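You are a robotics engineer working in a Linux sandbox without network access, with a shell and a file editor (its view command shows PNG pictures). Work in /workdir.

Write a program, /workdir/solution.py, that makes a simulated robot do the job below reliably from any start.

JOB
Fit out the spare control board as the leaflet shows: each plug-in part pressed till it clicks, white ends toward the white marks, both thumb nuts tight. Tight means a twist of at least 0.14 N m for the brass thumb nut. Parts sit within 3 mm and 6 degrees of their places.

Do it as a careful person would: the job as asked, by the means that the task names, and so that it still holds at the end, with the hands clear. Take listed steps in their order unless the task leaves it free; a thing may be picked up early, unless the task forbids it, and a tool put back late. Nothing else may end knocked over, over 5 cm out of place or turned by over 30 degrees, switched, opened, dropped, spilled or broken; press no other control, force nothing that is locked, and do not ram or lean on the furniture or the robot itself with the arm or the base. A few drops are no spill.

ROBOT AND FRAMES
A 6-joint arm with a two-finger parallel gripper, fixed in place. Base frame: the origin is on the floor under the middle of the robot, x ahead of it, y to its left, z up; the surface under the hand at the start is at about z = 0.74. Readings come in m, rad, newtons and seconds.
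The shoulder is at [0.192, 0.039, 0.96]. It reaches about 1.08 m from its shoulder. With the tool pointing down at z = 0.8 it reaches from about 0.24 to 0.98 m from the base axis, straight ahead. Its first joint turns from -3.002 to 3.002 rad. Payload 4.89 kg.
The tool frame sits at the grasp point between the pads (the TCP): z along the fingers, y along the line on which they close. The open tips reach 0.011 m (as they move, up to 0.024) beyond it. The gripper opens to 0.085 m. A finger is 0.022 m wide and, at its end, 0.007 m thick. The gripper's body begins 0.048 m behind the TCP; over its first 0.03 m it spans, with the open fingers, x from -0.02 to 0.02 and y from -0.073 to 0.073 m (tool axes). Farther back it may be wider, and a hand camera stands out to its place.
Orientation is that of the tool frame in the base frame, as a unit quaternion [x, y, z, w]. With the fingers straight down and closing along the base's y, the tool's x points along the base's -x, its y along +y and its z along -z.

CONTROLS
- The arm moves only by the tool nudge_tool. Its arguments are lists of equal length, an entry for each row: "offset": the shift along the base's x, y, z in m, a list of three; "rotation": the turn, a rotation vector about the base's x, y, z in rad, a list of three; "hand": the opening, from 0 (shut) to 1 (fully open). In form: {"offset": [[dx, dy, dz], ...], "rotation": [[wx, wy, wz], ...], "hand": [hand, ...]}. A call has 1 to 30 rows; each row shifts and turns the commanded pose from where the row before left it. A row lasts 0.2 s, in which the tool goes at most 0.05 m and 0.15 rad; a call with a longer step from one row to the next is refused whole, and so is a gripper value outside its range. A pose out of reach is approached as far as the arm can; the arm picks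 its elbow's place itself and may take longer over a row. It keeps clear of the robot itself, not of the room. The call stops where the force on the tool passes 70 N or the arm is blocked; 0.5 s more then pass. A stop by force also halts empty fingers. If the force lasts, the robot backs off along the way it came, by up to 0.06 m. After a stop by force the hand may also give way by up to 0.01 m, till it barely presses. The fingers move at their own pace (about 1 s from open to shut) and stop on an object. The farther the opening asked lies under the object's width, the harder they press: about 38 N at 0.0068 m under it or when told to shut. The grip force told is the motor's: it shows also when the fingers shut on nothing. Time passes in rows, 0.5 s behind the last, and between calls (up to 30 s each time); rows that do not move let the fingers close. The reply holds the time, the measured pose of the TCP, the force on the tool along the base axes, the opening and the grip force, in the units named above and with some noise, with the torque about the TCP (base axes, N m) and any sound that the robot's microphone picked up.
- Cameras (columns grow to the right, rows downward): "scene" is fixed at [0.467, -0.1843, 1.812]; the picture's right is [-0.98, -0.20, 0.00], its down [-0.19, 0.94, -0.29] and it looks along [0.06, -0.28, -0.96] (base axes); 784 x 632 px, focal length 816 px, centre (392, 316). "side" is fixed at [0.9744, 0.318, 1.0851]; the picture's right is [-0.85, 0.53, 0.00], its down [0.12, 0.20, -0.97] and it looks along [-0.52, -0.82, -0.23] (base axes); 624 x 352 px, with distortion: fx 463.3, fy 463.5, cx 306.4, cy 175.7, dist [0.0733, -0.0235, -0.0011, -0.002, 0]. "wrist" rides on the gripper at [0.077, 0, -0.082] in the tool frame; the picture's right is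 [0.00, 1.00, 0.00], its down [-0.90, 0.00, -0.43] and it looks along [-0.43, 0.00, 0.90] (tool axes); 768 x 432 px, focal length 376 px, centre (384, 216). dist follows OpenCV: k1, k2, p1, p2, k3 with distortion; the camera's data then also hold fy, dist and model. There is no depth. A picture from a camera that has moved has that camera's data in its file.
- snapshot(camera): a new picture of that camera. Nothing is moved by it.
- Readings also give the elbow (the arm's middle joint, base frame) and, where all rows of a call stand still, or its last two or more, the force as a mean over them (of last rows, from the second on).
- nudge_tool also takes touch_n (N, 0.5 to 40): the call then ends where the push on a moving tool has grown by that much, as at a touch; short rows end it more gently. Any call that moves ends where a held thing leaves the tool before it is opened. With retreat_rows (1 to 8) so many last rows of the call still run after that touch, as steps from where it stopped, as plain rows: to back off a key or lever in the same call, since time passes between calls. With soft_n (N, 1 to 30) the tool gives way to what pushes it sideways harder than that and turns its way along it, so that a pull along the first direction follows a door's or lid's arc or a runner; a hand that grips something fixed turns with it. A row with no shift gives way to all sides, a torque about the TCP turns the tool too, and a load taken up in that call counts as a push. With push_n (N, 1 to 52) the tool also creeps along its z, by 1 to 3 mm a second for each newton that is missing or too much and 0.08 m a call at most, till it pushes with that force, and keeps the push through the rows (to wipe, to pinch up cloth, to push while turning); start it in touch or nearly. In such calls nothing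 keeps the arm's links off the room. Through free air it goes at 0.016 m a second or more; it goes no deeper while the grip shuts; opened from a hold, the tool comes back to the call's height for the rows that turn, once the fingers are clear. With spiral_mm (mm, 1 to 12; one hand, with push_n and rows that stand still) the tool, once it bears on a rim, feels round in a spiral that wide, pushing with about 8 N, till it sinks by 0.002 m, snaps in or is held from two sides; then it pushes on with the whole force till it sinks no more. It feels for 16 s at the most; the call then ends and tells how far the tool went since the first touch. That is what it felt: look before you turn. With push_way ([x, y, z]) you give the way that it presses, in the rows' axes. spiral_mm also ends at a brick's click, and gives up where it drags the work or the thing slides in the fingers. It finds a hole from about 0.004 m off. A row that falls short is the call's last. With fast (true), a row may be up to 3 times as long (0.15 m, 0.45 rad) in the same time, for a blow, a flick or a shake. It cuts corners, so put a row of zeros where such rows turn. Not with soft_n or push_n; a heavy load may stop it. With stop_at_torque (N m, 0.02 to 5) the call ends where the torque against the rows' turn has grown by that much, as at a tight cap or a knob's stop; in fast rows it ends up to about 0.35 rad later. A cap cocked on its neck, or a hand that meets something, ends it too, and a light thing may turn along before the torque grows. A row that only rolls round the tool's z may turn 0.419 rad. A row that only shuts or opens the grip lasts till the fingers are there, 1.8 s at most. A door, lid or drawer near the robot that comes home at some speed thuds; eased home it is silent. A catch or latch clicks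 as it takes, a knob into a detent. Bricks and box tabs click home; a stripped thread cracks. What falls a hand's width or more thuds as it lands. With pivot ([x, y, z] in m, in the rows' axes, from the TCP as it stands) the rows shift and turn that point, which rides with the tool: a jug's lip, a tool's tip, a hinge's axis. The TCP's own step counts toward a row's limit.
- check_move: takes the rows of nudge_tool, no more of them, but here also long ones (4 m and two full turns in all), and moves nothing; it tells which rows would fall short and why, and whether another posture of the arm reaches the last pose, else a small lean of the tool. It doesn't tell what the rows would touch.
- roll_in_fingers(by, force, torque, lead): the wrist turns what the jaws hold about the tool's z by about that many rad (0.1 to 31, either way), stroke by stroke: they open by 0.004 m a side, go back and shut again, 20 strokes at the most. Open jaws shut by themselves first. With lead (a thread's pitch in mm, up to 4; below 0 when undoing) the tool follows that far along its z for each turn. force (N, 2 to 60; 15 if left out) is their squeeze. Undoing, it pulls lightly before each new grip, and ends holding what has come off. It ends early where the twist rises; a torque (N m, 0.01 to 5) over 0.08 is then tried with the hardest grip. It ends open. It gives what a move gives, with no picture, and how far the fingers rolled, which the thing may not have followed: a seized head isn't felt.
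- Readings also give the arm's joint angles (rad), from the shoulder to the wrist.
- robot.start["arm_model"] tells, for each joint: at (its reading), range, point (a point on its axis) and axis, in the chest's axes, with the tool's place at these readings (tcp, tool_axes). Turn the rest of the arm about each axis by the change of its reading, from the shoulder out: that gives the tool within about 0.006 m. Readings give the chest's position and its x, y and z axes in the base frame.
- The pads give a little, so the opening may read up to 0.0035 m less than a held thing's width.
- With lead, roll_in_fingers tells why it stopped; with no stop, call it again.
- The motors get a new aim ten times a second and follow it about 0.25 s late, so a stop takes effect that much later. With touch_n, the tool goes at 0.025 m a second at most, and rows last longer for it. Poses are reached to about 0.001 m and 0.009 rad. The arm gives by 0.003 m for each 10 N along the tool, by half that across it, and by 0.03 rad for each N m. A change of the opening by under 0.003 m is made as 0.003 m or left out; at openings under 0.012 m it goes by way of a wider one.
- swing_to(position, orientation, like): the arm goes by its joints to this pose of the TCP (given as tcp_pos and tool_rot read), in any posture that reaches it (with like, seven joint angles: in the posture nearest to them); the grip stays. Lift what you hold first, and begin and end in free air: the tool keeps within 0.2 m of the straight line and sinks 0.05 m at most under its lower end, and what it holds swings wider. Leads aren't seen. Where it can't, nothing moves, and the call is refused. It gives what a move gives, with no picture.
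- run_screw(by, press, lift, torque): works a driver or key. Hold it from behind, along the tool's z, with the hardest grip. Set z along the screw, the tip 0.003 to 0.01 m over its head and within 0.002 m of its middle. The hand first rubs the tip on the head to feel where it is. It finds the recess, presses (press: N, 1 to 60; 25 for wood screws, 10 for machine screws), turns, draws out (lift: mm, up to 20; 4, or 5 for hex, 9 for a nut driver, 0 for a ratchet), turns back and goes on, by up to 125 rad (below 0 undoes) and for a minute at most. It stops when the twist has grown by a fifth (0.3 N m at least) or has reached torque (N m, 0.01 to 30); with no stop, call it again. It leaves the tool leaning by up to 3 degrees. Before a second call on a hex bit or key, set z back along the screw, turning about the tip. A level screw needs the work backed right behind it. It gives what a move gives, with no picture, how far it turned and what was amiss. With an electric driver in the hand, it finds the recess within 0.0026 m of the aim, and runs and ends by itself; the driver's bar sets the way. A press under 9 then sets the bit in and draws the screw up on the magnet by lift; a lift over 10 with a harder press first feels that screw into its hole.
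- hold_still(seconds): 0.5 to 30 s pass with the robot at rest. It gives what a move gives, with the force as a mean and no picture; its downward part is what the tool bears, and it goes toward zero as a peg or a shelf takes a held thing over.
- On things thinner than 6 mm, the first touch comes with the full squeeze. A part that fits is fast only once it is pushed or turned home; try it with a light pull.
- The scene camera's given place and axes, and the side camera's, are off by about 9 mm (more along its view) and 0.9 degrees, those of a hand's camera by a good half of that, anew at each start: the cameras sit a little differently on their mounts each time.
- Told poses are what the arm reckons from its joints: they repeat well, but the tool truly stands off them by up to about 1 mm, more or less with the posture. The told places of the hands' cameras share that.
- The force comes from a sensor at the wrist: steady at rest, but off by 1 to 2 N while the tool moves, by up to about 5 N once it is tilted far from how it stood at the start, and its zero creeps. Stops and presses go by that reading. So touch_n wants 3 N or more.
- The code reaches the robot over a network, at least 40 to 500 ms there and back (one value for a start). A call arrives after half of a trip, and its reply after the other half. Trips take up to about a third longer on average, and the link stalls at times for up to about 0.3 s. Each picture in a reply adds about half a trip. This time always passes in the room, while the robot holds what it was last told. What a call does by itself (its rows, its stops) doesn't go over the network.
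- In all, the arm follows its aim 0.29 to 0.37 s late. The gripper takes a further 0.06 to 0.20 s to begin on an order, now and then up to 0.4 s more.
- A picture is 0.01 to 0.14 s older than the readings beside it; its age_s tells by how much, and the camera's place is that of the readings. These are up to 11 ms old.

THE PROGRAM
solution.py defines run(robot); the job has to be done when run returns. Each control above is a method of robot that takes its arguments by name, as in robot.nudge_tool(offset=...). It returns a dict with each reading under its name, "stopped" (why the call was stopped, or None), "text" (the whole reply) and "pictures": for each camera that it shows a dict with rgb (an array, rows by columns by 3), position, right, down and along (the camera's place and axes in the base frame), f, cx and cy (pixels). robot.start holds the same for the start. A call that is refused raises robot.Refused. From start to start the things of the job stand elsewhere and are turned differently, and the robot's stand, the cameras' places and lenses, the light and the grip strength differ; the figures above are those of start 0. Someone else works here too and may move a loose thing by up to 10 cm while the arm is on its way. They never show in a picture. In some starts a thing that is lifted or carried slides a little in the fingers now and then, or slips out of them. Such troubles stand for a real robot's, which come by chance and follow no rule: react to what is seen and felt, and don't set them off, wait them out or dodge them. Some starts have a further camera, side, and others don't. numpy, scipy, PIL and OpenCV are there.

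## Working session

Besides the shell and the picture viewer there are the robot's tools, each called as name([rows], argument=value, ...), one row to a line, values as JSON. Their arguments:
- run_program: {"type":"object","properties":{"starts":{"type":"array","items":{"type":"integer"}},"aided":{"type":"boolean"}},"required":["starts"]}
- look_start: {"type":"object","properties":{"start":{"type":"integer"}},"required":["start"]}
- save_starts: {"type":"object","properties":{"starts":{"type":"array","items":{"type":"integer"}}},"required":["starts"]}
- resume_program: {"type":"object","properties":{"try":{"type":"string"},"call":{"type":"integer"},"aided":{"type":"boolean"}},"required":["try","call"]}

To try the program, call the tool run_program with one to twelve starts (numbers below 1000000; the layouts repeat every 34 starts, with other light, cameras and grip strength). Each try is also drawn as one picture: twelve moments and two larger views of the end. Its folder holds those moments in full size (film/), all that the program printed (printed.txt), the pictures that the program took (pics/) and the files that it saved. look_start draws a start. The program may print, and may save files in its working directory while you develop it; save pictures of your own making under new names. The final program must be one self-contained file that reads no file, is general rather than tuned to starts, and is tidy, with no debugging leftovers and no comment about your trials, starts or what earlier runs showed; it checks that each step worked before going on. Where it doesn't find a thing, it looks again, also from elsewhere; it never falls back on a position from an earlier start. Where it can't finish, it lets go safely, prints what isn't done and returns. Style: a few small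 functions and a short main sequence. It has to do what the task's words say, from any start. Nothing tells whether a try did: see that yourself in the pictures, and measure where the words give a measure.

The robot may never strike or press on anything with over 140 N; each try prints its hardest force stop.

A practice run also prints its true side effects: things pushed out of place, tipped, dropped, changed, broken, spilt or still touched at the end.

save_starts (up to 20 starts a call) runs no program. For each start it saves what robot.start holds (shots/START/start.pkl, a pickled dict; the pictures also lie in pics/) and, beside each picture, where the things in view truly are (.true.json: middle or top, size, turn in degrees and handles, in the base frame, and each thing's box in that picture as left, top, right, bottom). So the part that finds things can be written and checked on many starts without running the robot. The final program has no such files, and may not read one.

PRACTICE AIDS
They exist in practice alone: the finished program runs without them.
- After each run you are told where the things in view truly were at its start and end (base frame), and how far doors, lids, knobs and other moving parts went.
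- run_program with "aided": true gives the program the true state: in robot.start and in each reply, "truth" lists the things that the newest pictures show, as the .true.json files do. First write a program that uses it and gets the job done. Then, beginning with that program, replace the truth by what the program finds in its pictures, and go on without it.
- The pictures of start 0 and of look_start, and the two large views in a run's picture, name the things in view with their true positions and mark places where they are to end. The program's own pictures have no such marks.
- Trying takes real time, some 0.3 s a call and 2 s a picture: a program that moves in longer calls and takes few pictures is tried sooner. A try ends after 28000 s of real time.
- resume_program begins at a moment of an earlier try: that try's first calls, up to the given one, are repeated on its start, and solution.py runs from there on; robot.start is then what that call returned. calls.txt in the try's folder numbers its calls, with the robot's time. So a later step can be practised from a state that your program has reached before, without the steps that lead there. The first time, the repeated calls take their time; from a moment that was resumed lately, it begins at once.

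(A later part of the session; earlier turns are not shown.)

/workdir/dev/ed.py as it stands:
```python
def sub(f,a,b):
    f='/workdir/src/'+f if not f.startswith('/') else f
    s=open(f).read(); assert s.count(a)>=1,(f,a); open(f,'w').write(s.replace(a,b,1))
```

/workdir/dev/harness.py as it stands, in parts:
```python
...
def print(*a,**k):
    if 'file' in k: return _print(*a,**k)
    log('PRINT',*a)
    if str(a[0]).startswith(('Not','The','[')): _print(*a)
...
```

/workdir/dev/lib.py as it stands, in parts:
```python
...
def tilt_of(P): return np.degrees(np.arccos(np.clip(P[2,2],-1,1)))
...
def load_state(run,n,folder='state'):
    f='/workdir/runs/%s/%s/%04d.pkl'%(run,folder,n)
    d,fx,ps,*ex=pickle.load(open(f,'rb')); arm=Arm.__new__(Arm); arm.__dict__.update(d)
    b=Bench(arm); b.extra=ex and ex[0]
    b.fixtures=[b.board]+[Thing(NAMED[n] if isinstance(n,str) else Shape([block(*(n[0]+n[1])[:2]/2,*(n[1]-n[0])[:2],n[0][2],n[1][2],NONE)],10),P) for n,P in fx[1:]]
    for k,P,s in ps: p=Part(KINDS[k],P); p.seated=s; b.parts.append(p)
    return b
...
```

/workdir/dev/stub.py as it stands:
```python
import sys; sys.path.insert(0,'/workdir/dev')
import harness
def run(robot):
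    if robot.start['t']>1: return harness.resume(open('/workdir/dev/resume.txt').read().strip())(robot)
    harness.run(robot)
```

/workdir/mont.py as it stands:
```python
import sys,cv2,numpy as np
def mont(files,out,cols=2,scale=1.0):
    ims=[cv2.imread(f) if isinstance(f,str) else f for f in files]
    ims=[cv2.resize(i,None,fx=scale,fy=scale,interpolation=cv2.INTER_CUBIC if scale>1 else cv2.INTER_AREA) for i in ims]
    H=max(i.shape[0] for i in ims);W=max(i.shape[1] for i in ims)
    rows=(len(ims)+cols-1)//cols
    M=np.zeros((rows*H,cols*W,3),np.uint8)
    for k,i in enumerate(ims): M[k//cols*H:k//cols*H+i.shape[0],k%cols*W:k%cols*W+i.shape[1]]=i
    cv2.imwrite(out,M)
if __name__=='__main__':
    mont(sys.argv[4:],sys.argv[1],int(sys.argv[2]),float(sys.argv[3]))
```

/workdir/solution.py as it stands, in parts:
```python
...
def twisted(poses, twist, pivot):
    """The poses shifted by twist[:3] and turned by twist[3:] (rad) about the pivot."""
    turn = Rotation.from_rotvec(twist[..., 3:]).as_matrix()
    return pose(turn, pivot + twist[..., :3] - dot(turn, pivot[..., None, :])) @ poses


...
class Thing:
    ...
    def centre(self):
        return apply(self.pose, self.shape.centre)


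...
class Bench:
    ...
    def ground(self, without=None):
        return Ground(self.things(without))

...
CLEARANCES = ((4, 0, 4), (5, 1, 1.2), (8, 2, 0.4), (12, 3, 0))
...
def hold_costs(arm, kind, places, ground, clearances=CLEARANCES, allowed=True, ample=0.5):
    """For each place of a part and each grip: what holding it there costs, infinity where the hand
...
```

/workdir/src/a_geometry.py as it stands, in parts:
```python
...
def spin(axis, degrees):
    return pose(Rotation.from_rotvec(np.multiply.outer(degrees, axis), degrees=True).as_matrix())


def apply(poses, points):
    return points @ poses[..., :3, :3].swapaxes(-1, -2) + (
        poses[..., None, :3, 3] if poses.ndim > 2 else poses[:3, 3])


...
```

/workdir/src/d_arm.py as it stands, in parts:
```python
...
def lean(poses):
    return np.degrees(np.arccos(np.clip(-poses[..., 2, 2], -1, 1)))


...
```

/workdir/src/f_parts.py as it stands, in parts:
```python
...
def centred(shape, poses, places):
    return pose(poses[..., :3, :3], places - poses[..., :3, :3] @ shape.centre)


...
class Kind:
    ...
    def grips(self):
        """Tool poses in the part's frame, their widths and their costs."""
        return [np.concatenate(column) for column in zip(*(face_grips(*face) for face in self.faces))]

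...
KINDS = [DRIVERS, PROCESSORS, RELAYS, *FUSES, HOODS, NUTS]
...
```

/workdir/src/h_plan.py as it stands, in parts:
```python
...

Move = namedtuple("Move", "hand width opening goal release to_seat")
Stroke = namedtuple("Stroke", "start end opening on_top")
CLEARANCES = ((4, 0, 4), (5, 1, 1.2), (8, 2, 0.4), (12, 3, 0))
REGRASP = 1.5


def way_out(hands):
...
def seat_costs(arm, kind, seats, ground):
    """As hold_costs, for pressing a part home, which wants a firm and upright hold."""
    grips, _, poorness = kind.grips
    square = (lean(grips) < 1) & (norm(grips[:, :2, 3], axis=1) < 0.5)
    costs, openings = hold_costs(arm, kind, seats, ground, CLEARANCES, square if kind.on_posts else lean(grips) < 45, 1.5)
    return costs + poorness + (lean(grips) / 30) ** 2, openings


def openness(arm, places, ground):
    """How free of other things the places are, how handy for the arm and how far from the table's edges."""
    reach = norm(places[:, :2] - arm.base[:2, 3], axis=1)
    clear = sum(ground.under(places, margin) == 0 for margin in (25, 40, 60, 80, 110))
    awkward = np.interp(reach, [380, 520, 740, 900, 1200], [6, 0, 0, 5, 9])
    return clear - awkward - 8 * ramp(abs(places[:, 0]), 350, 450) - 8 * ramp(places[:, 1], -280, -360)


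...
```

run_program(starts=[68,71,81,98])

```text
start 68: the program ran to its end; ended at 1981 s after 786 calls; force stops 0; side effects: none; picture: runs/030_start68/film.png
truly, at the start (base frame, m): vented hood middle [0.327, -0.736, 0.767], turned -45.0 degrees; stepper driver middle [0.695, -0.556, 0.748], turned 136.0 degrees; stepper driver middle [0.784, -0.284, 0.748], turned 79.0 degrees; stepper driver middle [0.508, -0.38, 0.748], turned -121.0 degrees; stepper driver middle [0.614, -0.22, 0.748], turned 44.0 degrees; processor module middle [0.436, -0.395, 0.748], turned -85.0 degrees; orange relay middle [0.64, -0.584, 0.75], turned -83.0 degrees; orange relay middle [0.345, -0.421, 0.748], turned -149.0 degrees; red fuse middle [0.436, -0.688, 0.742], turned -17.0 degrees; blue fuse middle [0.604, -0.651, 0.742], turned 99.0 degrees; yellow fuse middle [0.475, -0.884, 0.742], turned 75.0 degrees; brass thumb nut middle [0.517, -0.703, 0.747], turned -77.0 degrees; brass thumb nut middle [0.616, -0.475, 0.759], turned 57.0 degrees; module holder middle [0.694, -0.369, 0.747], turned -135.0 degrees
truly, at the end (base frame, m): vented hood middle [0.558, -0.572, 0.789], turned -135.0 degrees; stepper driver middle [0.571, -0.559, 0.768], turned -135.0 degrees; stepper driver middle [0.518, -0.612, 0.768], turned -135.0 degrees; stepper driver middle [0.598, -0.532, 0.768], turned -135.0 degrees; stepper driver middle [0.544, -0.586, 0.768], turned -135.0 degrees; processor module middle [0.561, -0.462, 0.763], turned -135.0 degrees; orange relay middle [0.52, -0.502, 0.769], turned 45.0 degrees; orange relay middle [0.491, -0.531, 0.769], turned -135.0 degrees; red fuse middle [0.465, -0.558, 0.764], turned -135.0 degrees; blue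 fuse middle [0.445, -0.577, 0.764], turned -135.0 degrees; yellow fuse middle [0.426, -0.596, 0.764], turned -135.0 degrees; brass thumb nut middle [0.625, -0.505, 0.803], turned 168.0 degrees; brass thumb nut middle [0.491, -0.639, 0.803], turned -179.0 degrees; fuse and hood holder middle [0.348, -0.716, 0.756], turned -135.0 degrees; control board leaflet middle [0.736, -0.714, 0.873], turned -136.0 degrees; module holder middle [0.694, -0.369, 0.747], turned -135.0 degrees
truly, parts that move: light switch rocker turns from -7 (shut) to 7 (open) degrees: 7 at the start, 7 to 7 on the way, 7 at the end
The board is fitted out.

start 71: the program ran to its end; ended at 2372 s after 933 calls; force stops 0; side effects: none; picture: runs/030_start71/film.png
truly, at the start (base frame, m): vented hood middle [0.687, 0.04, 0.767], turned 24.0 degrees; stepper driver middle [0.66, 0.48, 0.757], turned 70.0 degrees; stepper driver middle [0.511, 0.36, 0.748], turned -5.0 degrees; stepper driver middle [0.424, 0.599, 0.748], turned 40.0 degrees; stepper driver middle [0.761, 0.353, 0.748], turned -112.0 degrees; processor module middle [0.809, 0.706, 0.748], turned -32.0 degrees; orange relay middle [0.767, 0.484, 0.748], turned 102.0 degrees; orange relay middle [0.435, 0.45, 0.748], turned 122.0 degrees; red fuse middle [0.483, 0.315, 0.742], turned -6.0 degrees; blue fuse middle [0.534, 0.29, 0.742], turned 6.0 degrees; yellow fuse middle [0.61, 0.202, 0.748], turned -90.0 degrees; brass thumb nut middle [0.518, 0.231, 0.747], turned 2.0 degrees; brass thumb nut middle [0.593, 0.329, 0.759], turned -112.0 degrees; fuse and hood holder middle [0.675, 0.066, 0.756], turned -66.0 degrees
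truly, at the end (base frame, m): vented hood middle [0.699, 0.34, 0.789], turned -90.0 degrees; stepper driver middle [0.699, 0.321, 0.768], turned -90.0 degrees; stepper driver middle [0.699, 0.397, 0.768], turned -90.0 degrees; stepper driver middle [0.699, 0.283, 0.768], turned -90.0 degrees; stepper driver middle [0.699, 0.359, 0.768], turned -90.0 degrees; processor module middle [0.623, 0.42, 0.764], turned -90.0 degrees; orange relay middle [0.623, 0.362, 0.769], turned -91.0 degrees; orange relay middle [0.623, 0.321, 0.77], turned 90.0 degrees; red fuse middle [0.623, 0.284, 0.764], turned -90.0 degrees; blue fuse middle [0.623, 0.257, 0.764], turned -90.0 degrees; yellow fuse middle [0.623, 0.23, 0.764], turned 90.0 degrees; brass thumb nut middle [0.699, 0.435, 0.803], turned 48.0 degrees; brass thumb nut middle [0.699, 0.245, 0.803], turned 48.0 degrees; fuse and hood holder middle [0.675, 0.066, 0.756], turned -66.0 degrees; control board leaflet middle [0.897, 0.424, 0.873], turned -89.0 degrees; module holder middle [0.652, 0.58, 0.747], turned -90.0 degrees
truly, parts that move: light switch rocker turns from -7 (shut) to 7 (open) degrees: 7 at the start, 7 to 7 on the way, 7 at the end; door lever turns from 0 (shut) to 40 (open) degrees: -0 at the start, -0 to -0 on the way, -0 at the end
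thumb nut: it did not come up
stepper driver: it was lost on the way
stepper driver: it was lost on the way
stepper driver: it was lost on the way
processor: it does not lie where it did
processor: it was lost on the way
relay: it was lost on the way
thumb nut: it was lost on the way
The board is fitted out.

start 81: the program ran to its end; ended at 1665 s after 662 calls; force stops 0; side effects: none; picture: runs/030_start81/film.png
truly, at the start (base frame, m): vented hood middle [0.579, 0.046, 0.767], turned 12.0 degrees; stepper driver middle [0.835, 0.602, 0.748], turned -176.0 degrees; stepper driver middle [0.558, 0.676, 0.748], turned 154.0 degrees; stepper driver middle [0.459, 0.361, 0.748], turned 50.0 degrees; stepper driver middle [0.361, 0.522, 0.748], turned -66.0 degrees; processor module middle [0.804, 0.699, 0.748], turned 92.0 degrees; orange relay middle [0.462, 0.304, 0.748], turned 19.0 degrees; orange relay middle [0.736, 0.398, 0.748], turned 170.0 degrees; red fuse middle [0.465, 0.423, 0.742], turned -38.0 degrees; blue fuse middle [0.539, 0.196, 0.742], turned -1.0 degrees; yellow fuse middle [0.734, 0.345, 0.742], turned 165.0 degrees; brass thumb nut middle [0.726, 0.286, 0.747], turned -127.0 degrees; brass thumb nut middle [0.763, 0.058, 0.747], turned -112.0 degrees; fuse and hood holder middle [0.573, 0.074, 0.756], turned -78.0 degrees
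truly, at the end (base frame, m): vented hood middle [0.648, 0.34, 0.789], turned -90.0 degrees; stepper driver middle [0.649, 0.321, 0.768], turned -90.0 degrees; stepper driver middle [0.649, 0.396, 0.768], turned -90.0 degrees; stepper driver middle [0.649, 0.359, 0.768], turned -90.0 degrees; stepper driver middle [0.649, 0.283, 0.768], turned -90.0 degrees; processor module middle [0.573, 0.42, 0.763], turned -90.0 degrees; orange relay middle [0.573, 0.362, 0.769], turned 91.0 degrees; orange relay middle [0.573, 0.322, 0.769], turned 91.0 degrees; red fuse middle [0.573, 0.284, 0.764], turned -90.0 degrees; blue fuse middle [0.573, 0.257, 0.764], turned -90.0 degrees; yellow fuse middle [0.573, 0.23, 0.764], turned -90.0 degrees; brass thumb nut middle [0.649, 0.435, 0.803], turned 139.0 degrees; brass thumb nut middle [0.649, 0.245, 0.803], turned 22.0 degrees; fuse and hood holder middle [0.573, 0.074, 0.756], turned -78.0 degrees; control board leaflet middle [0.869, 0.334, 0.873], turned -88.0 degrees; module holder middle [0.602, 0.58, 0.747], turned -90.0 degrees
truly, parts that move: light switch rocker turns from -7 (shut) to 7 (open) degrees: 7 at the start, 7 to 7 on the way, 7 at the end; door lever turns from 0 (shut) to 40 (open) degrees: -0 at the start, -0 to -0 on the way, -0 at the end
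The board is fitted out.

start 98: the program ran to its end; ended at 2404 s after 856 calls; force stops 0; side effects: none; picture: runs/030_start98/film.png
truly, at the start (base frame, m): vented hood middle [0.6, -0.023, 0.767], turned 14.0 degrees; stepper driver middle [0.425, 0.295, 0.748], turned -137.0 degrees; stepper driver middle [0.677, 0.448, 0.748], turned -96.0 degrees; stepper driver middle [0.882, 0.541, 0.748], turned 121.0 degrees; stepper driver middle [0.706, 0.346, 0.752], turned -25.0 degrees; processor module middle [0.38, 0.483, 0.748], turned 105.0 degrees; orange relay middle [0.452, 0.358, 0.748], turned 137.0 degrees; orange relay middle [0.723, 0.42, 0.748], turned 166.0 degrees; red fuse middle [0.659, 0.125, 0.742], turned 105.0 degrees; blue fuse middle [0.588, 0.043, 0.757], turned -78.0 degrees; yellow fuse middle [0.547, 0.127, 0.742], turned 137.0 degrees; brass thumb nut middle [0.449, 0.049, 0.747], turned 1.0 degrees; brass thumb nut middle [0.436, 0.183, 0.747], turned -89.0 degrees; fuse and hood holder middle [0.593, 0.005, 0.756], turned -76.0 degrees; control board leaflet middle [0.868, 0.273, 0.873], turned -92.0 degrees; bar towel middle [0.743, -0.212, 0.76], its own corners [[0.703, -0.095, 0.741], [0.785, -0.171, 0.741], [0.737, -0.301, 0.741], [0.626, -0.248, 0.743]], 27% lying open
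truly, at the end (base frame, m): vented hood middle [0.648, 0.29, 0.789], turned 90.0 degrees; stepper driver middle [0.649, 0.271, 0.768], turned -90.0 degrees; stepper driver middle [0.649, 0.347, 0.768], turned -89.0 degrees; stepper driver middle [0.649, 0.233, 0.768], turned -90.0 degrees; stepper driver middle [0.649, 0.309, 0.768], turned -89.0 degrees; processor module middle [0.573, 0.37, 0.763], turned -90.0 degrees; orange relay middle [0.573, 0.312, 0.769], turned 90.0 degrees; orange relay middle [0.573, 0.272, 0.769], turned -90.0 degrees; red fuse middle [0.573, 0.234, 0.764], turned -90.0 degrees; blue fuse middle [0.573, 0.207, 0.764], turned 90.0 degrees; yellow fuse middle [0.573, 0.18, 0.764], turned -90.0 degrees; brass thumb nut middle [0.649, 0.195, 0.803], turned 96.0 degrees; brass thumb nut middle [0.649, 0.385, 0.803], turned 26.0 degrees; control board leaflet middle [0.868, 0.273, 0.873], turned -92.0 degrees; fuse and hood holder middle [0.593, 0.005, 0.756], turned -76.0 degrees; module holder middle [0.602, 0.53, 0.747], turned -90.0 degrees
truly, parts that move: light switch rocker turns from -7 (shut) to 7 (open) degrees: 7 at the start, 7 to 7 on the way, 7 at the end
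stepper driver: it was lost on the way
stepper driver: it was lost on the way
The board is fitted out.
```

```bash
cd /workdir; cp solution.py dev/fallback_030.py; ls runs/030_start71 | head; ls runs/030_start71/film; head -c 1500 runs/030_start71/calls.txt; awk 'length>120{print FILENAME": "FNR": "length}' src/*.py
```

```text
calls.txt
film
film.png
pics
printed.txt
solution.py
00_0s.png
01_53s.png
02_98s.png
03_204s.png
04_345s.png
05_532s.png
06_818s.png
07_1018s.png
08_1262s.png
09_1557s.png
10_1918s.png
11_2372s.png
1 0.3 s snapshot
2 4.6 s nudge_tool
3 4.8 s snapshot
4 9.6 s nudge_tool
5 9.8 s snapshot
6 14.5 s nudge_tool
7 14.7 s snapshot
8 21.6 s nudge_tool
9 24.6 s nudge_tool
10 24.8 s snapshot
11 28.3 s nudge_tool
12 28.5 s snapshot
13 33.5 s nudge_tool
14 33.7 s snapshot
15 41.0 s nudge_tool
16 41.2 s snapshot
17 43.6 s nudge_tool
18 43.8 s snapshot
19 53.1 s nudge_tool
20 53.2 s snapshot
21 55.8 s nudge_tool
22 56.0 s snapshot
23 58.5 s nudge_tool
24 58.7 s snapshot
25 61.3 s nudge_tool
26 61.5 s snapshot
27 64.6 s nudge_tool
28 64.8 s snapshot
29 67.3 s nudge_tool
30 67.5 s snapshot
31 70.3 s nudge_tool
32 70.4 s snapshot
33 73.2 s nudge_tool
34 73.4 s snapshot
35 75.9 s nudge_tool
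36 76.1 s snapshot
37 78.6 s nudge_tool
38 78.8 s snapshot
39 81.4 s nudge_tool
40 81.5 s snapshot
41 84.1 s nudge_tool
42 84.3 s snapshot
43 86.8 s nudge_tool
44 87.0 s snapshot
45 89.6 s nudge_tool
46 89.8 s snapshot
47 92.2 s nudge_tool
48 92.4 s snapshot
49 98.2 s nudge_tool
50 98.4 s snapshot
51 101.1 s nudge_tool
52 101.3 s snapshot
53 104.0 s nudge_tool
54 104.2 s snapshot
55 135.2 s nudge_tool
56 135.4 s snapshot
57 138.8 s nudge_tool
58 139.0 s snapshot
59 143.1 s nudge_tool
60 143.3 s snapshot
61 153.4 s nudge_tool
62 153.6 s snapshot
63 155.4 s nudge_tool
64 155.6 s snapshot
65 157.4 s nudge_tool
66 157.6 s snapshot
67 164.8 s nudge_tool
68 165.0 s snapshot
69 167.6 s nudge_tool
70 167.9 s snapshot
71 173.2 s nudge_tool
72 173.4 s snapshot
73 180.6 s nudge_tool
74 180.8 s snapshot
75 187.1 ssrc/e_look.py: 13: 126
src/e_look.py: 163: 121
src/g_bench.py: 70: 122
src/h_plan.py: 50: 122
```

View /workdir/runs/030_start71/film.png

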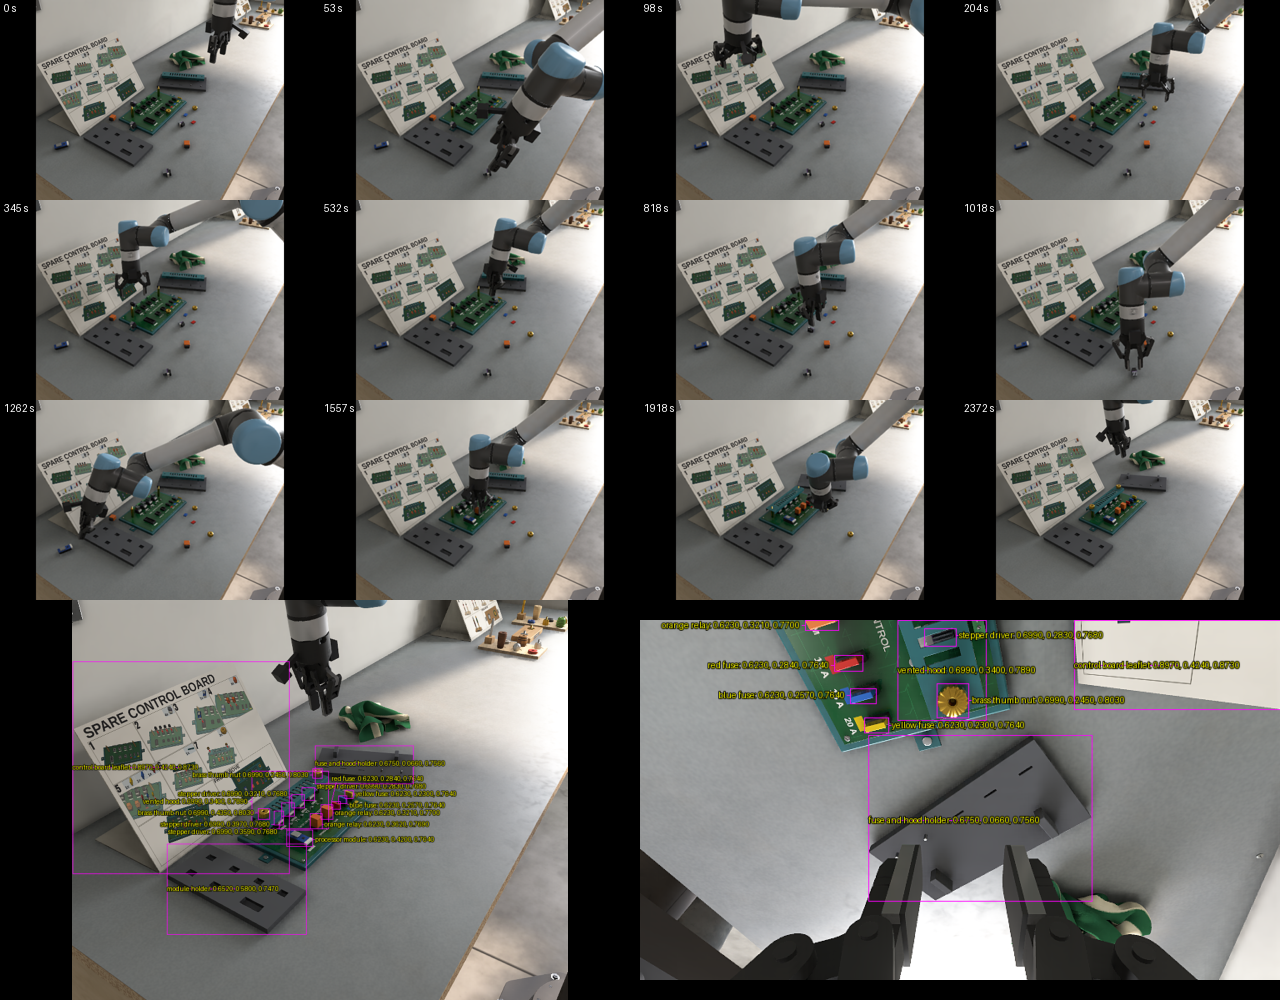

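```bash
cd /workdir; cp dev/stub.py solution.py; cat > dev/t18.py <<'E'
exec(open('/workdir/dev/lib.py').read())
for run,n,x,y in [('029_start25',388,-287,186),('029_start25',433,-300,200),('027_start25',445,-238,230),('029_start29',547,378,37),('029_start28',582,0,0),('026_start30',361,-250,277),('022_start24',435,-278,195),('022_start11',352,-268,214),('025_start24',755,150,27),('026_start20',578,136,80),('027_start0',454,167,37),('027_start13',476,144,-68),('027_start26',532,140,-51),('022_start8',493,139,80),('022_start19',543,121,99),('027_start15',333,-165,-77)]:
    b=load_state(run,n); part=min((p for p in b.parts if not p.seated),key=lambda p:norm(p.centre[:2]-[x,y])); g=b.ground(part)
    print(run,n,part.kind.name,part.centre.round(),'tilt %d'%tilt_of(part.pose),'reach %.0f'%norm((part.centre-b.arm.base[:3,3])[:2]))
    out=[]
    for d in (0,-15,15,-30,30,-45,45):
        P=twisted(part.pose,np.r_[0,0,0,0,0,np.radians(d)],part.centre)@part.kind.alike
        c,o=hold_costs(b.arm,part.kind,P,g,CLEARANCES if d==0 else ((8+abs(d)//2,2,0),))
        out.append('%d: %d/%.1f'%(d,np.isfinite(c).sum(),c.min()))
    print('    ',' | '.join(out))
E
python3 dev/t18.py
```

```text
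029_start25 388 stepper driver [-287.  186.    8.] tilt 95 reach 1010
     0: 0/inf | -15: 0/inf | 15: 0/inf | -30: 0/inf | 30: 97/0.9 | -45: 0/inf | 45: 132/0.6
029_start25 433 stepper driver [-348.  245.    8.] tilt 96 reach 1091
     0: 0/inf | -15: 0/inf | 15: 0/inf | -30: 0/inf | 30: 0/inf | -45: 0/inf | 45: 0/inf
027_start25 445 stepper driver [-238.  230.    8.] tilt 95 reach 1027
     0: 0/inf | -15: 0/inf | 15: 0/inf | -30: 0/inf | 30: 0/inf | -45: 0/inf | 45: 0/inf
029_start29 547 red fuse [378.  37.   2.] tilt 87 reach 645
     0: 0/inf | -15: 0/inf | 15: 0/inf | -30: 0/inf | 30: 96/0.8 | -45: 0/inf | 45: 0/inf
029_start28 582 yellow fuse [ 99. -37.  19.] tilt 118 reach 621
     0: 0/inf | -15: 0/inf | 15: 0/inf | -30: 0/inf | 30: 0/inf | -45: 0/inf | 45: 0/inf
026_start30 361 stepper driver [-250.  277.    8.] tilt 96 reach 1037
     0: 0/inf | -15: 0/inf | 15: 0/inf | -30: 0/inf | 30: 1/3.1 | -45: 0/inf | 45: 0/inf
022_start24 435 stepper driver [-278.  195.    8.] tilt 96 reach 1042
     0: 0/inf | -15: 0/inf | 15: 94/1.2 | -30: 0/inf | 30: 124/0.6 | -45: 0/inf | 45: 4/1.8
022_start11 352 stepper driver [-268.  214.    8.] tilt 96 reach 1005
     0: 0/inf | -15: 0/inf | 15: 0/inf | -30: 58/0.3 | 30: 0/inf | -45: 0/inf | 45: 160/0.6
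025_start24 755 blue fuse [151.  27.   3.] tilt 87 reach 676
     0: 0/inf | -15: 0/inf | 15: 0/inf | -30: 0/inf | 30: 0/inf | -45: 0/inf | 45: 0/inf
026_start20 578 blue fuse [136.  81.  11.] tilt 108 reach 705
     0: 0/inf | -15: 0/inf | 15: 0/inf | -30: 0/inf | 30: 0/inf | -45: 0/inf | 45: 0/inf
027_start0 454 red fuse [167.  37.   2.] tilt 87 reach 816
     0: 0/inf | -15: 0/inf | 15: 0/inf | -30: 0/inf | 30: 0/inf | -45: 0/inf | 45: 12/1.3
027_start13 476 blue fuse [144. -68.   2.] tilt 87 reach 574
     0: 0/inf | -15: 0/inf | 15: 0/inf | -30: 0/inf | 30: 0/inf | -45: 0/inf | 45: 12/1.5
027_start26 532 yellow fuse [140. -51.   9.] tilt 111 reach 591
     0: 0/inf | -15: 0/inf | 15: 0/inf | -30: 0/inf | 30: 0/inf | -45: 0/inf | 45: 0/inf
022_start8 493 red fuse [139.  80.   8.] tilt 85 reach 793
     0: 0/inf | -15: 0/inf | 15: 0/inf | -30: 0/inf | 30: 0/inf | -45: 0/inf | 45: 0/inf
022_start19 543 blue fuse [121.  99.   2.] tilt 86 reach 728
     0: 0/inf | -15: 0/inf | 15: 0/inf | -30: 0/inf | 30: 0/inf | -45: 0/inf | 45: 0/inf
027_start15 333 stepper driver [-165.  -77.    8.] tilt 95 reach 810
     0: 0/inf | -15: 0/inf | 15: 0/inf | -30: 0/inf | 30: 0/inf | -45: 58/2.0 | 45: 8/2.1
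```

```bash
cd /workdir; grep -n -E "PLAN|SHOVE|PRINT|fit " runs/029_start25/log.txt | sed -n '14,75p' | cut -c1-200
```

```text
22:[148]   fit stepper driver at [-102.2  122.4    8.4] tilt 96 merit 3.86 off 3 TRUE steppe d[-1.2  0.5 -0.1] tilt 96
24:[184]   fit processor at [-152.4 -212.1    8. ] tilt 0 merit 4.64 off 8 TRUE proces d[-0.7 -0.1 -1.1] tilt 0
26:[184] PLAN stepper driver [  36. -131.    8.] tilt 96 pick +56 w23+12 -> -39 +12 rest0 [  70. -170.] tip [2.3 0.  7.4]
34:[208]   fit stepper driver at [  70.  -170.4   12.8] tilt 0 merit 3.36 off 9 TRUE steppe d[-0.4  1.1 -0.1] tilt 0
35:[208] PLAN stepper driver [  70. -170.   13.] tilt 0 pick +0 w23+12 -> +0 +12 SEAT [-57.  42.] tip [ 0.  -0.   7.9]
45:[228] PLAN stepper driver [-102.  122.    8.] tilt 96 pick +3 w23+12 -> +3 +12 rest96 [-267. -240.] tip [-5.9 -0.  10.4]
53:[251]   fit stepper driver at [-279.4 -240.8    8.4] tilt 95 merit 4.11 off 4 TRUE steppe d[-0.3  1.  -1.9] tilt 96
54:[251] PLAN stepper driver [-279. -241.    8.] tilt 95 pick +65 w23+12 -> -29 +12 rest0 [-280. -240.] tip [ 1.8 -0.   6.6]
62:[274]   fit stepper driver at [-279.6 -240.6   12.8] tilt 0 merit 3.56 off 7 TRUE steppe d[-0.8  0.1 -1.3] tilt 0
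63:[274] PLAN stepper driver [-280. -241.   13.] tilt 0 pick +0 w23+12 -> +0 +12 SEAT [-19.  42.] tip [ 0.  -0.   7.9]
71:[289] PRINT stepper driver: it did not click
74:[303]   fit stepper driver at [  69.9 -171.6   12.8] tilt 0 merit 3.62 off 8 TRUE steppe d[-0.3  0.9 -0.1] tilt 0
75:[303] PLAN stepper driver [  70. -172.   13.] tilt 0 pick +0 w23+12 -> +0 +12 SEAT [-19.  42.] tip [ 0.  -0.   7.9]
85:[322] PLAN stepper driver [-216.  134.    8.] tilt 96 pick -16 w23+8 -> -15 +12 rest96 [-267. -240.] tip [0.1 0.  0.2]
92:[345]   fit stepper driver at [-282.8 -240.1    8.4] tilt 96 merit 4.08 off 3 TRUE steppe d[-1.1  0.3 -1.9] tilt 96
93:[345] PLAN stepper driver [-283. -240.    8.] tilt 96 pick +66 w23+12 -> -29 +12 rest0 [-280. -240.] tip [1.8 0.  6.6]
101:[369]   fit stepper driver at [-280.2 -240.7   12.8] tilt 0 merit 3.62 off 7 TRUE steppe d[-0.2  0.1 -1.3] tilt 0
102:[369] PLAN stepper driver [-280. -241.   13.] tilt 0 pick +0 w23+12 -> +0 +12 SEAT [19. 42.] tip [-0.  -0.   7.9]
112:[388] PLAN stepper driver [-287.1  185.9    8.4] NONE
113:[388] SHOVE stepper driver [-287.1  185.9    8.4] ('+21', array([-29.7,  29.7]), 0, False)
116:[403]   fit stepper driver at [-297.4  202.3    8.4] tilt 95 merit 3.93 off 3 TRUE steppe d[-1.2 -0.2 -0.3] tilt 90
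117:[403] PLAN stepper driver [-297.4  202.3    8.4] NONE
118:[403] SHOVE stepper driver [-297.4  202.3    8.4] ('+29', array([-29.7,  29.7]), 0, False)
120:[419]   fit stepper driver at [-322.7  227.5    8.4] tilt 96 merit 3.83 off 7 TRUE steppe d[-1.3  0.1 -0.3] tilt 90
121:[419] PLAN stepper driver [-322.7  227.5    8.4] NONE
122:[419] SHOVE stepper driver [-322.7  227.5    8.4] ('+40', array([-21. ,  36.4]), 0, False)
124:[433]   fit stepper driver at [-348.2  245.4    8.4] tilt 96 merit 3.38 off 6 TRUE steppe d[-1.3 -0.7 -0.3] tilt 90
125:[433] PLAN stepper driver [-348.2  245.4    8.4] NONE
126:[433] SHOVE stepper driver [-348.2  245.4    8.4] ('-44', array([ 11. , -19.1]), 0, True)
128:[439] PRINT stepper driver: it does not lie where it did
129:[448]   fit stepper driver at [-347.6  243.3    8.4] tilt 96 merit 4.14 off 7 TRUE steppe d[-1.1  0.6 -0.3] tilt 96
130:[448] PLAN stepper driver [-347.6  243.3    8.4] NONE
131:[448] SHOVE stepper driver [-347.6  243.3    8.4] ('+44', array([ 15.6, -15.6]), 0, True)
133:[454] PRINT stepper driver: it does not lie where it did
134:[463]   fit stepper driver at [-347.7  243.3    8.4] tilt 96 merit 4.18 off 6 TRUE steppe d[-1.1  0.6 -0.3] tilt 96
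135:[463] PLAN stepper driver [-347.7  243.3    8.4] NONE
136:[463] SHOVE stepper driver [-347.7  243.3    8.4] ('-45', array([22.,  0.]), 0, True)
138:[468] PRINT stepper driver: it does not lie where it did
139:[476]   fit stepper driver at [-346.6  245.5    8.4] tilt 96 merit 3.78 off 7 TRUE steppe d[-1.5 -0.8 -0.3] tilt 90
140:[476] PLAN stepper driver [-346.6  245.5    8.4] NONE
141:[476] SHOVE stepper driver [-346.6  245.5    8.4] ('+44', array([ 15.6, -15.6]), 0, True)
143:[482] PRINT stepper driver: it does not lie where it did
144:[491]   fit stepper driver at [-346.5  243.2    8.4] tilt 96 merit 4.03 off 7 TRUE steppe d[-0.9  0.7 -0.3] tilt 96
145:[491] PLAN stepper driver [-346.5  243.2    8.4] NONE
146:[491] SHOVE stepper driver [-346.5  243.2    8.4] ('+45', array([21.3, -5.7]), 0, True)
148:[497] PRINT stepper driver: it does not lie where it did
149:[506]   fit stepper driver at [-345.1  243.5    8.4] tilt 96 merit 4.13 off 7 TRUE steppe d[-0.8  0.4 -0.3] tilt 96
150:[506] PLAN stepper driver [-345.1  243.5    8.4] NONE
151:[506] SHOVE stepper driver [-345.1  243.5    8.4] ('+44', array([21.3,  5.7]), 0, True)
154:[523]   fit stepper driver at [-326.5  252.2    8.4] tilt 96 merit 3.84 off 5 TRUE steppe d[-1.7 -0.5 -0.2] tilt 90
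155:[523] PLAN stepper driver [-326.5  252.2    8.4] NONE
156:[523] SHOVE stepper driver [-326.5  252.2    8.4] ('-44', array([  5.7, -21.3]), 0, True)
158:[529] PRINT stepper driver: it does not lie where it did
159:[538]   fit stepper driver at [-322.8  250.2    8.4] tilt 96 merit 3.76 off 5 TRUE steppe d[-1.2  0.  -0.2] tilt 90
160:[538] PLAN stepper driver [-322.8  250.2    8.4] NONE
161:[538] SHOVE stepper driver [-322.8  250.2    8.4] ('+45', array([ -5.7, -21.3]), 0, True)
163:[544] PRINT stepper driver: it does not lie where it did
164:[553]   fit stepper driver at [-324.1  247.7    8.4] tilt 96 merit 4.15 off 5 TRUE steppe d[-0.6  0.4 -0.2] tilt 96
165:[553] PLAN stepper driver [-324.1  247.7    8.4] NONE
166:[553] SHOVE stepper driver [-324.1  247.7    8.4] ('+43', array([ -5.7, -21.3]), 0, True)
168:[559] PRINT stepper driver: it does not lie where it did
169:[568]   fit stepper driver at [-323.4  249.5    8.4] tilt 96 merit 3.78 off 5 TRUE steppe d[-1.4  0.  -0.2] tilt 90
```

```bash
cd /workdir; cp -r src dev/src_030; cat > /tmp/e.py <<'E'
exec(open('/workdir/dev/ed.py').read())
sub('h_plan.py','''Move = namedtuple("Move", "hand width opening goal release to_seat")''','''Move = namedtuple("Move", "hand width leeway opening goal release to_seat")''')
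sub('h_plan.py','''REGRASP = 1.5
''','''REGRASP = 1.5
ASKEW = np.arange(-80, 81, 20)
''')
sub('h_plan.py','''    costs, openings = hold_costs(arm, kind, seats, ground, CLEARANCES, square if kind.on_posts else lean(grips) < 45, 1.5)
''','''    allowed = square if kind.on_posts else lean(grips) < 45
    costs, openings = hold_costs(arm, kind, seats, ground, CLEARANCES, allowed, 1.5)
''')
sub('h_plan.py','''def openness(arm''','''def askew_costs(arm, kind, places, ground):
    """As hold_costs, for jaws that come at the part as if it were turned on the spot by each ASKEW
    angle, and so take it by whatever they meet; gives these pretended places too."""
    turned = centred(kind.shape, spin(Z, ASKEW) @ places[:, None], apply(places, kind.shape.centre[None]))
    extra = round(2 * kind.shape.radius + 4 - kind.grips[1].min())
    costs, openings = hold_costs(arm, kind, turned.reshape(-1, 4, 4), ground, ((extra, 2, 0),))
    return costs.reshape(len(places), len(ASKEW), -1) + abs(ASKEW)[:, None] / 40, openings, turned


def openness(arm''')
E
python3 /tmp/e.py; cat > /tmp/t.py <<'E'
exec(open('/workdir/dev/lib.py').read())
for k in KINDS: print(k.name,k.shape.radius,k.shape.centre,np.ptp(k.shape.corners,axis=0),len(k.grips[0]),set(k.grips[1]))
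E
python3 /tmp/t.py; sed -n 1,60p src/b_models.py | head -90
```

```text
stepper driver 18.092263539977523 [ 0.  -0.1 12.8] [16.8 22.8 25.6] 14096 {np.float64(16.6), np.float64(22.7)}
processor 26.939561986045728 [ 0.  -0.3  8. ] [21.  48.6 16. ] 14080 {np.float64(48.6), np.float64(20.8)}
relay 19.189841062395487 [ 0.  0. 14.] [17. 20. 28.] 15528 {np.int64(17), np.int64(20)}
red fuse 13.563646264924488 [0.   0.   9.25] [ 5.  19.2 18.5] 25124 {np.float64(19.2), np.float64(5.0)}
blue fuse 13.563646264924488 [0.   0.   9.25] [ 5.  19.2 18.5] 25124 {np.float64(19.2), np.float64(5.0)}
yellow fuse 13.563646264924488 [0.   0.   9.25] [ 5.  19.2 18.5] 25124 {np.float64(19.2), np.float64(5.0)}
hood 110.4109397885916 [0.   0.   6.53] [216.    44.    13.05] 7552 {np.int64(44)}
thumb nut 12.905909499140307 [0.   0.   6.75] [22.  22.  13.6] 6708 {np.float64(21.7)}


# ---------------------------------------------------------------- solid models

COLOURS = ("none grey metal hole black white red orange brass yellow green teal blue purple").split()
NONE, GREY, METAL, HOLE, BLACK, WHITE, RED, ORANGE, BRASS, YELLOW, GREEN, TEAL, BLUE, PURPLE = range(14)
DIRECTIONS = ball_points(400)


class Prism:
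    """A convex outline drawn up from low to high; with no height it is a printed patch."""

    def __init__(self, outline, low, high, colour, taper=1.0):
        self.colour, self.flat = colour, high == low
        self.bottom = np.c_[outline * taper, np.full(len(outline), low)]
        self.top = np.c_[outline, np.full(len(outline), high + 0.05 * self.flat)]
        self.corners = np.r_[self.bottom, self.top]
        self.sides = unit(np.cross(np.roll(self.top, -1, 0) - self.top, self.top - self.bottom))
        self.normals = np.r_[self.sides, [Z, -Z]]
        self.offsets = np.r_[dot(self.sides, self.top), self.top[0, 2], -low]

    def cast(self, origins, rays):
        """How far along each ray the prism begins, or infinity."""
        slope = np.tensordot(self.normals, rays, (1, -1)) + 1e-12
        reach = (self.offsets - np.tensordot(origins, self.normals, (-1, 1)))
        reach = np.moveaxis(reach + np.zeros(rays.shape[:-1] + (1,)), -1, 0) / slope
        enter = np.where(slope < 0, reach, -np.inf).max(0)
        leave = np.where(slope > 0, reach, np.inf).min(0)
        return np.where((enter < leave) & (leave > 0), enter, np.inf)

    def edges(self):
        """Each edge as its two ends, the normals of its two faces and whether it is a smooth one."""
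        for i, side in enumerate(self.sides):
            j = (i + 1) % len(self.sides)
            yield self.top[i], self.top[j], Z, Z if self.flat else side, False
            if not self.flat:
                yield self.bottom[i], self.bottom[j], -Z, side, False
                yield self.bottom[j], self.top[j], side, self.sides[j], len(self.sides) > 4


def block(x, y, width, depth, low, high, colour):
    outline = np.array([[-1, -1], [1, -1], [1, 1], [-1, 1]]) * [width / 2, depth / 2]
    return Prism(outline + [x, y], low, high, colour)


def disc(x, y, diameter, low, high, colour, sides=12, taper=1.0):
    around = np.arange(sides) * 2 * np.pi / sides
    return Prism(np.c_[np.cos(around), np.sin(around)] * diameter / 2 + [x, y], low, high, colour, taper)


def draw_evenly(weights, count):
    total = np.cumsum(weights + 1e-12)
    return np.searchsorted(total, (np.arange(count) + 0.5) / count * total[-1])


class Shape:
    """A thing made of prisms, with samples of its edges and of its look from each direction."""

    TELLING = {NONE: 0, GREY: 0.1, METAL: 0.3, WHITE: 2, PURPLE: 4, HOLE: 6}
```

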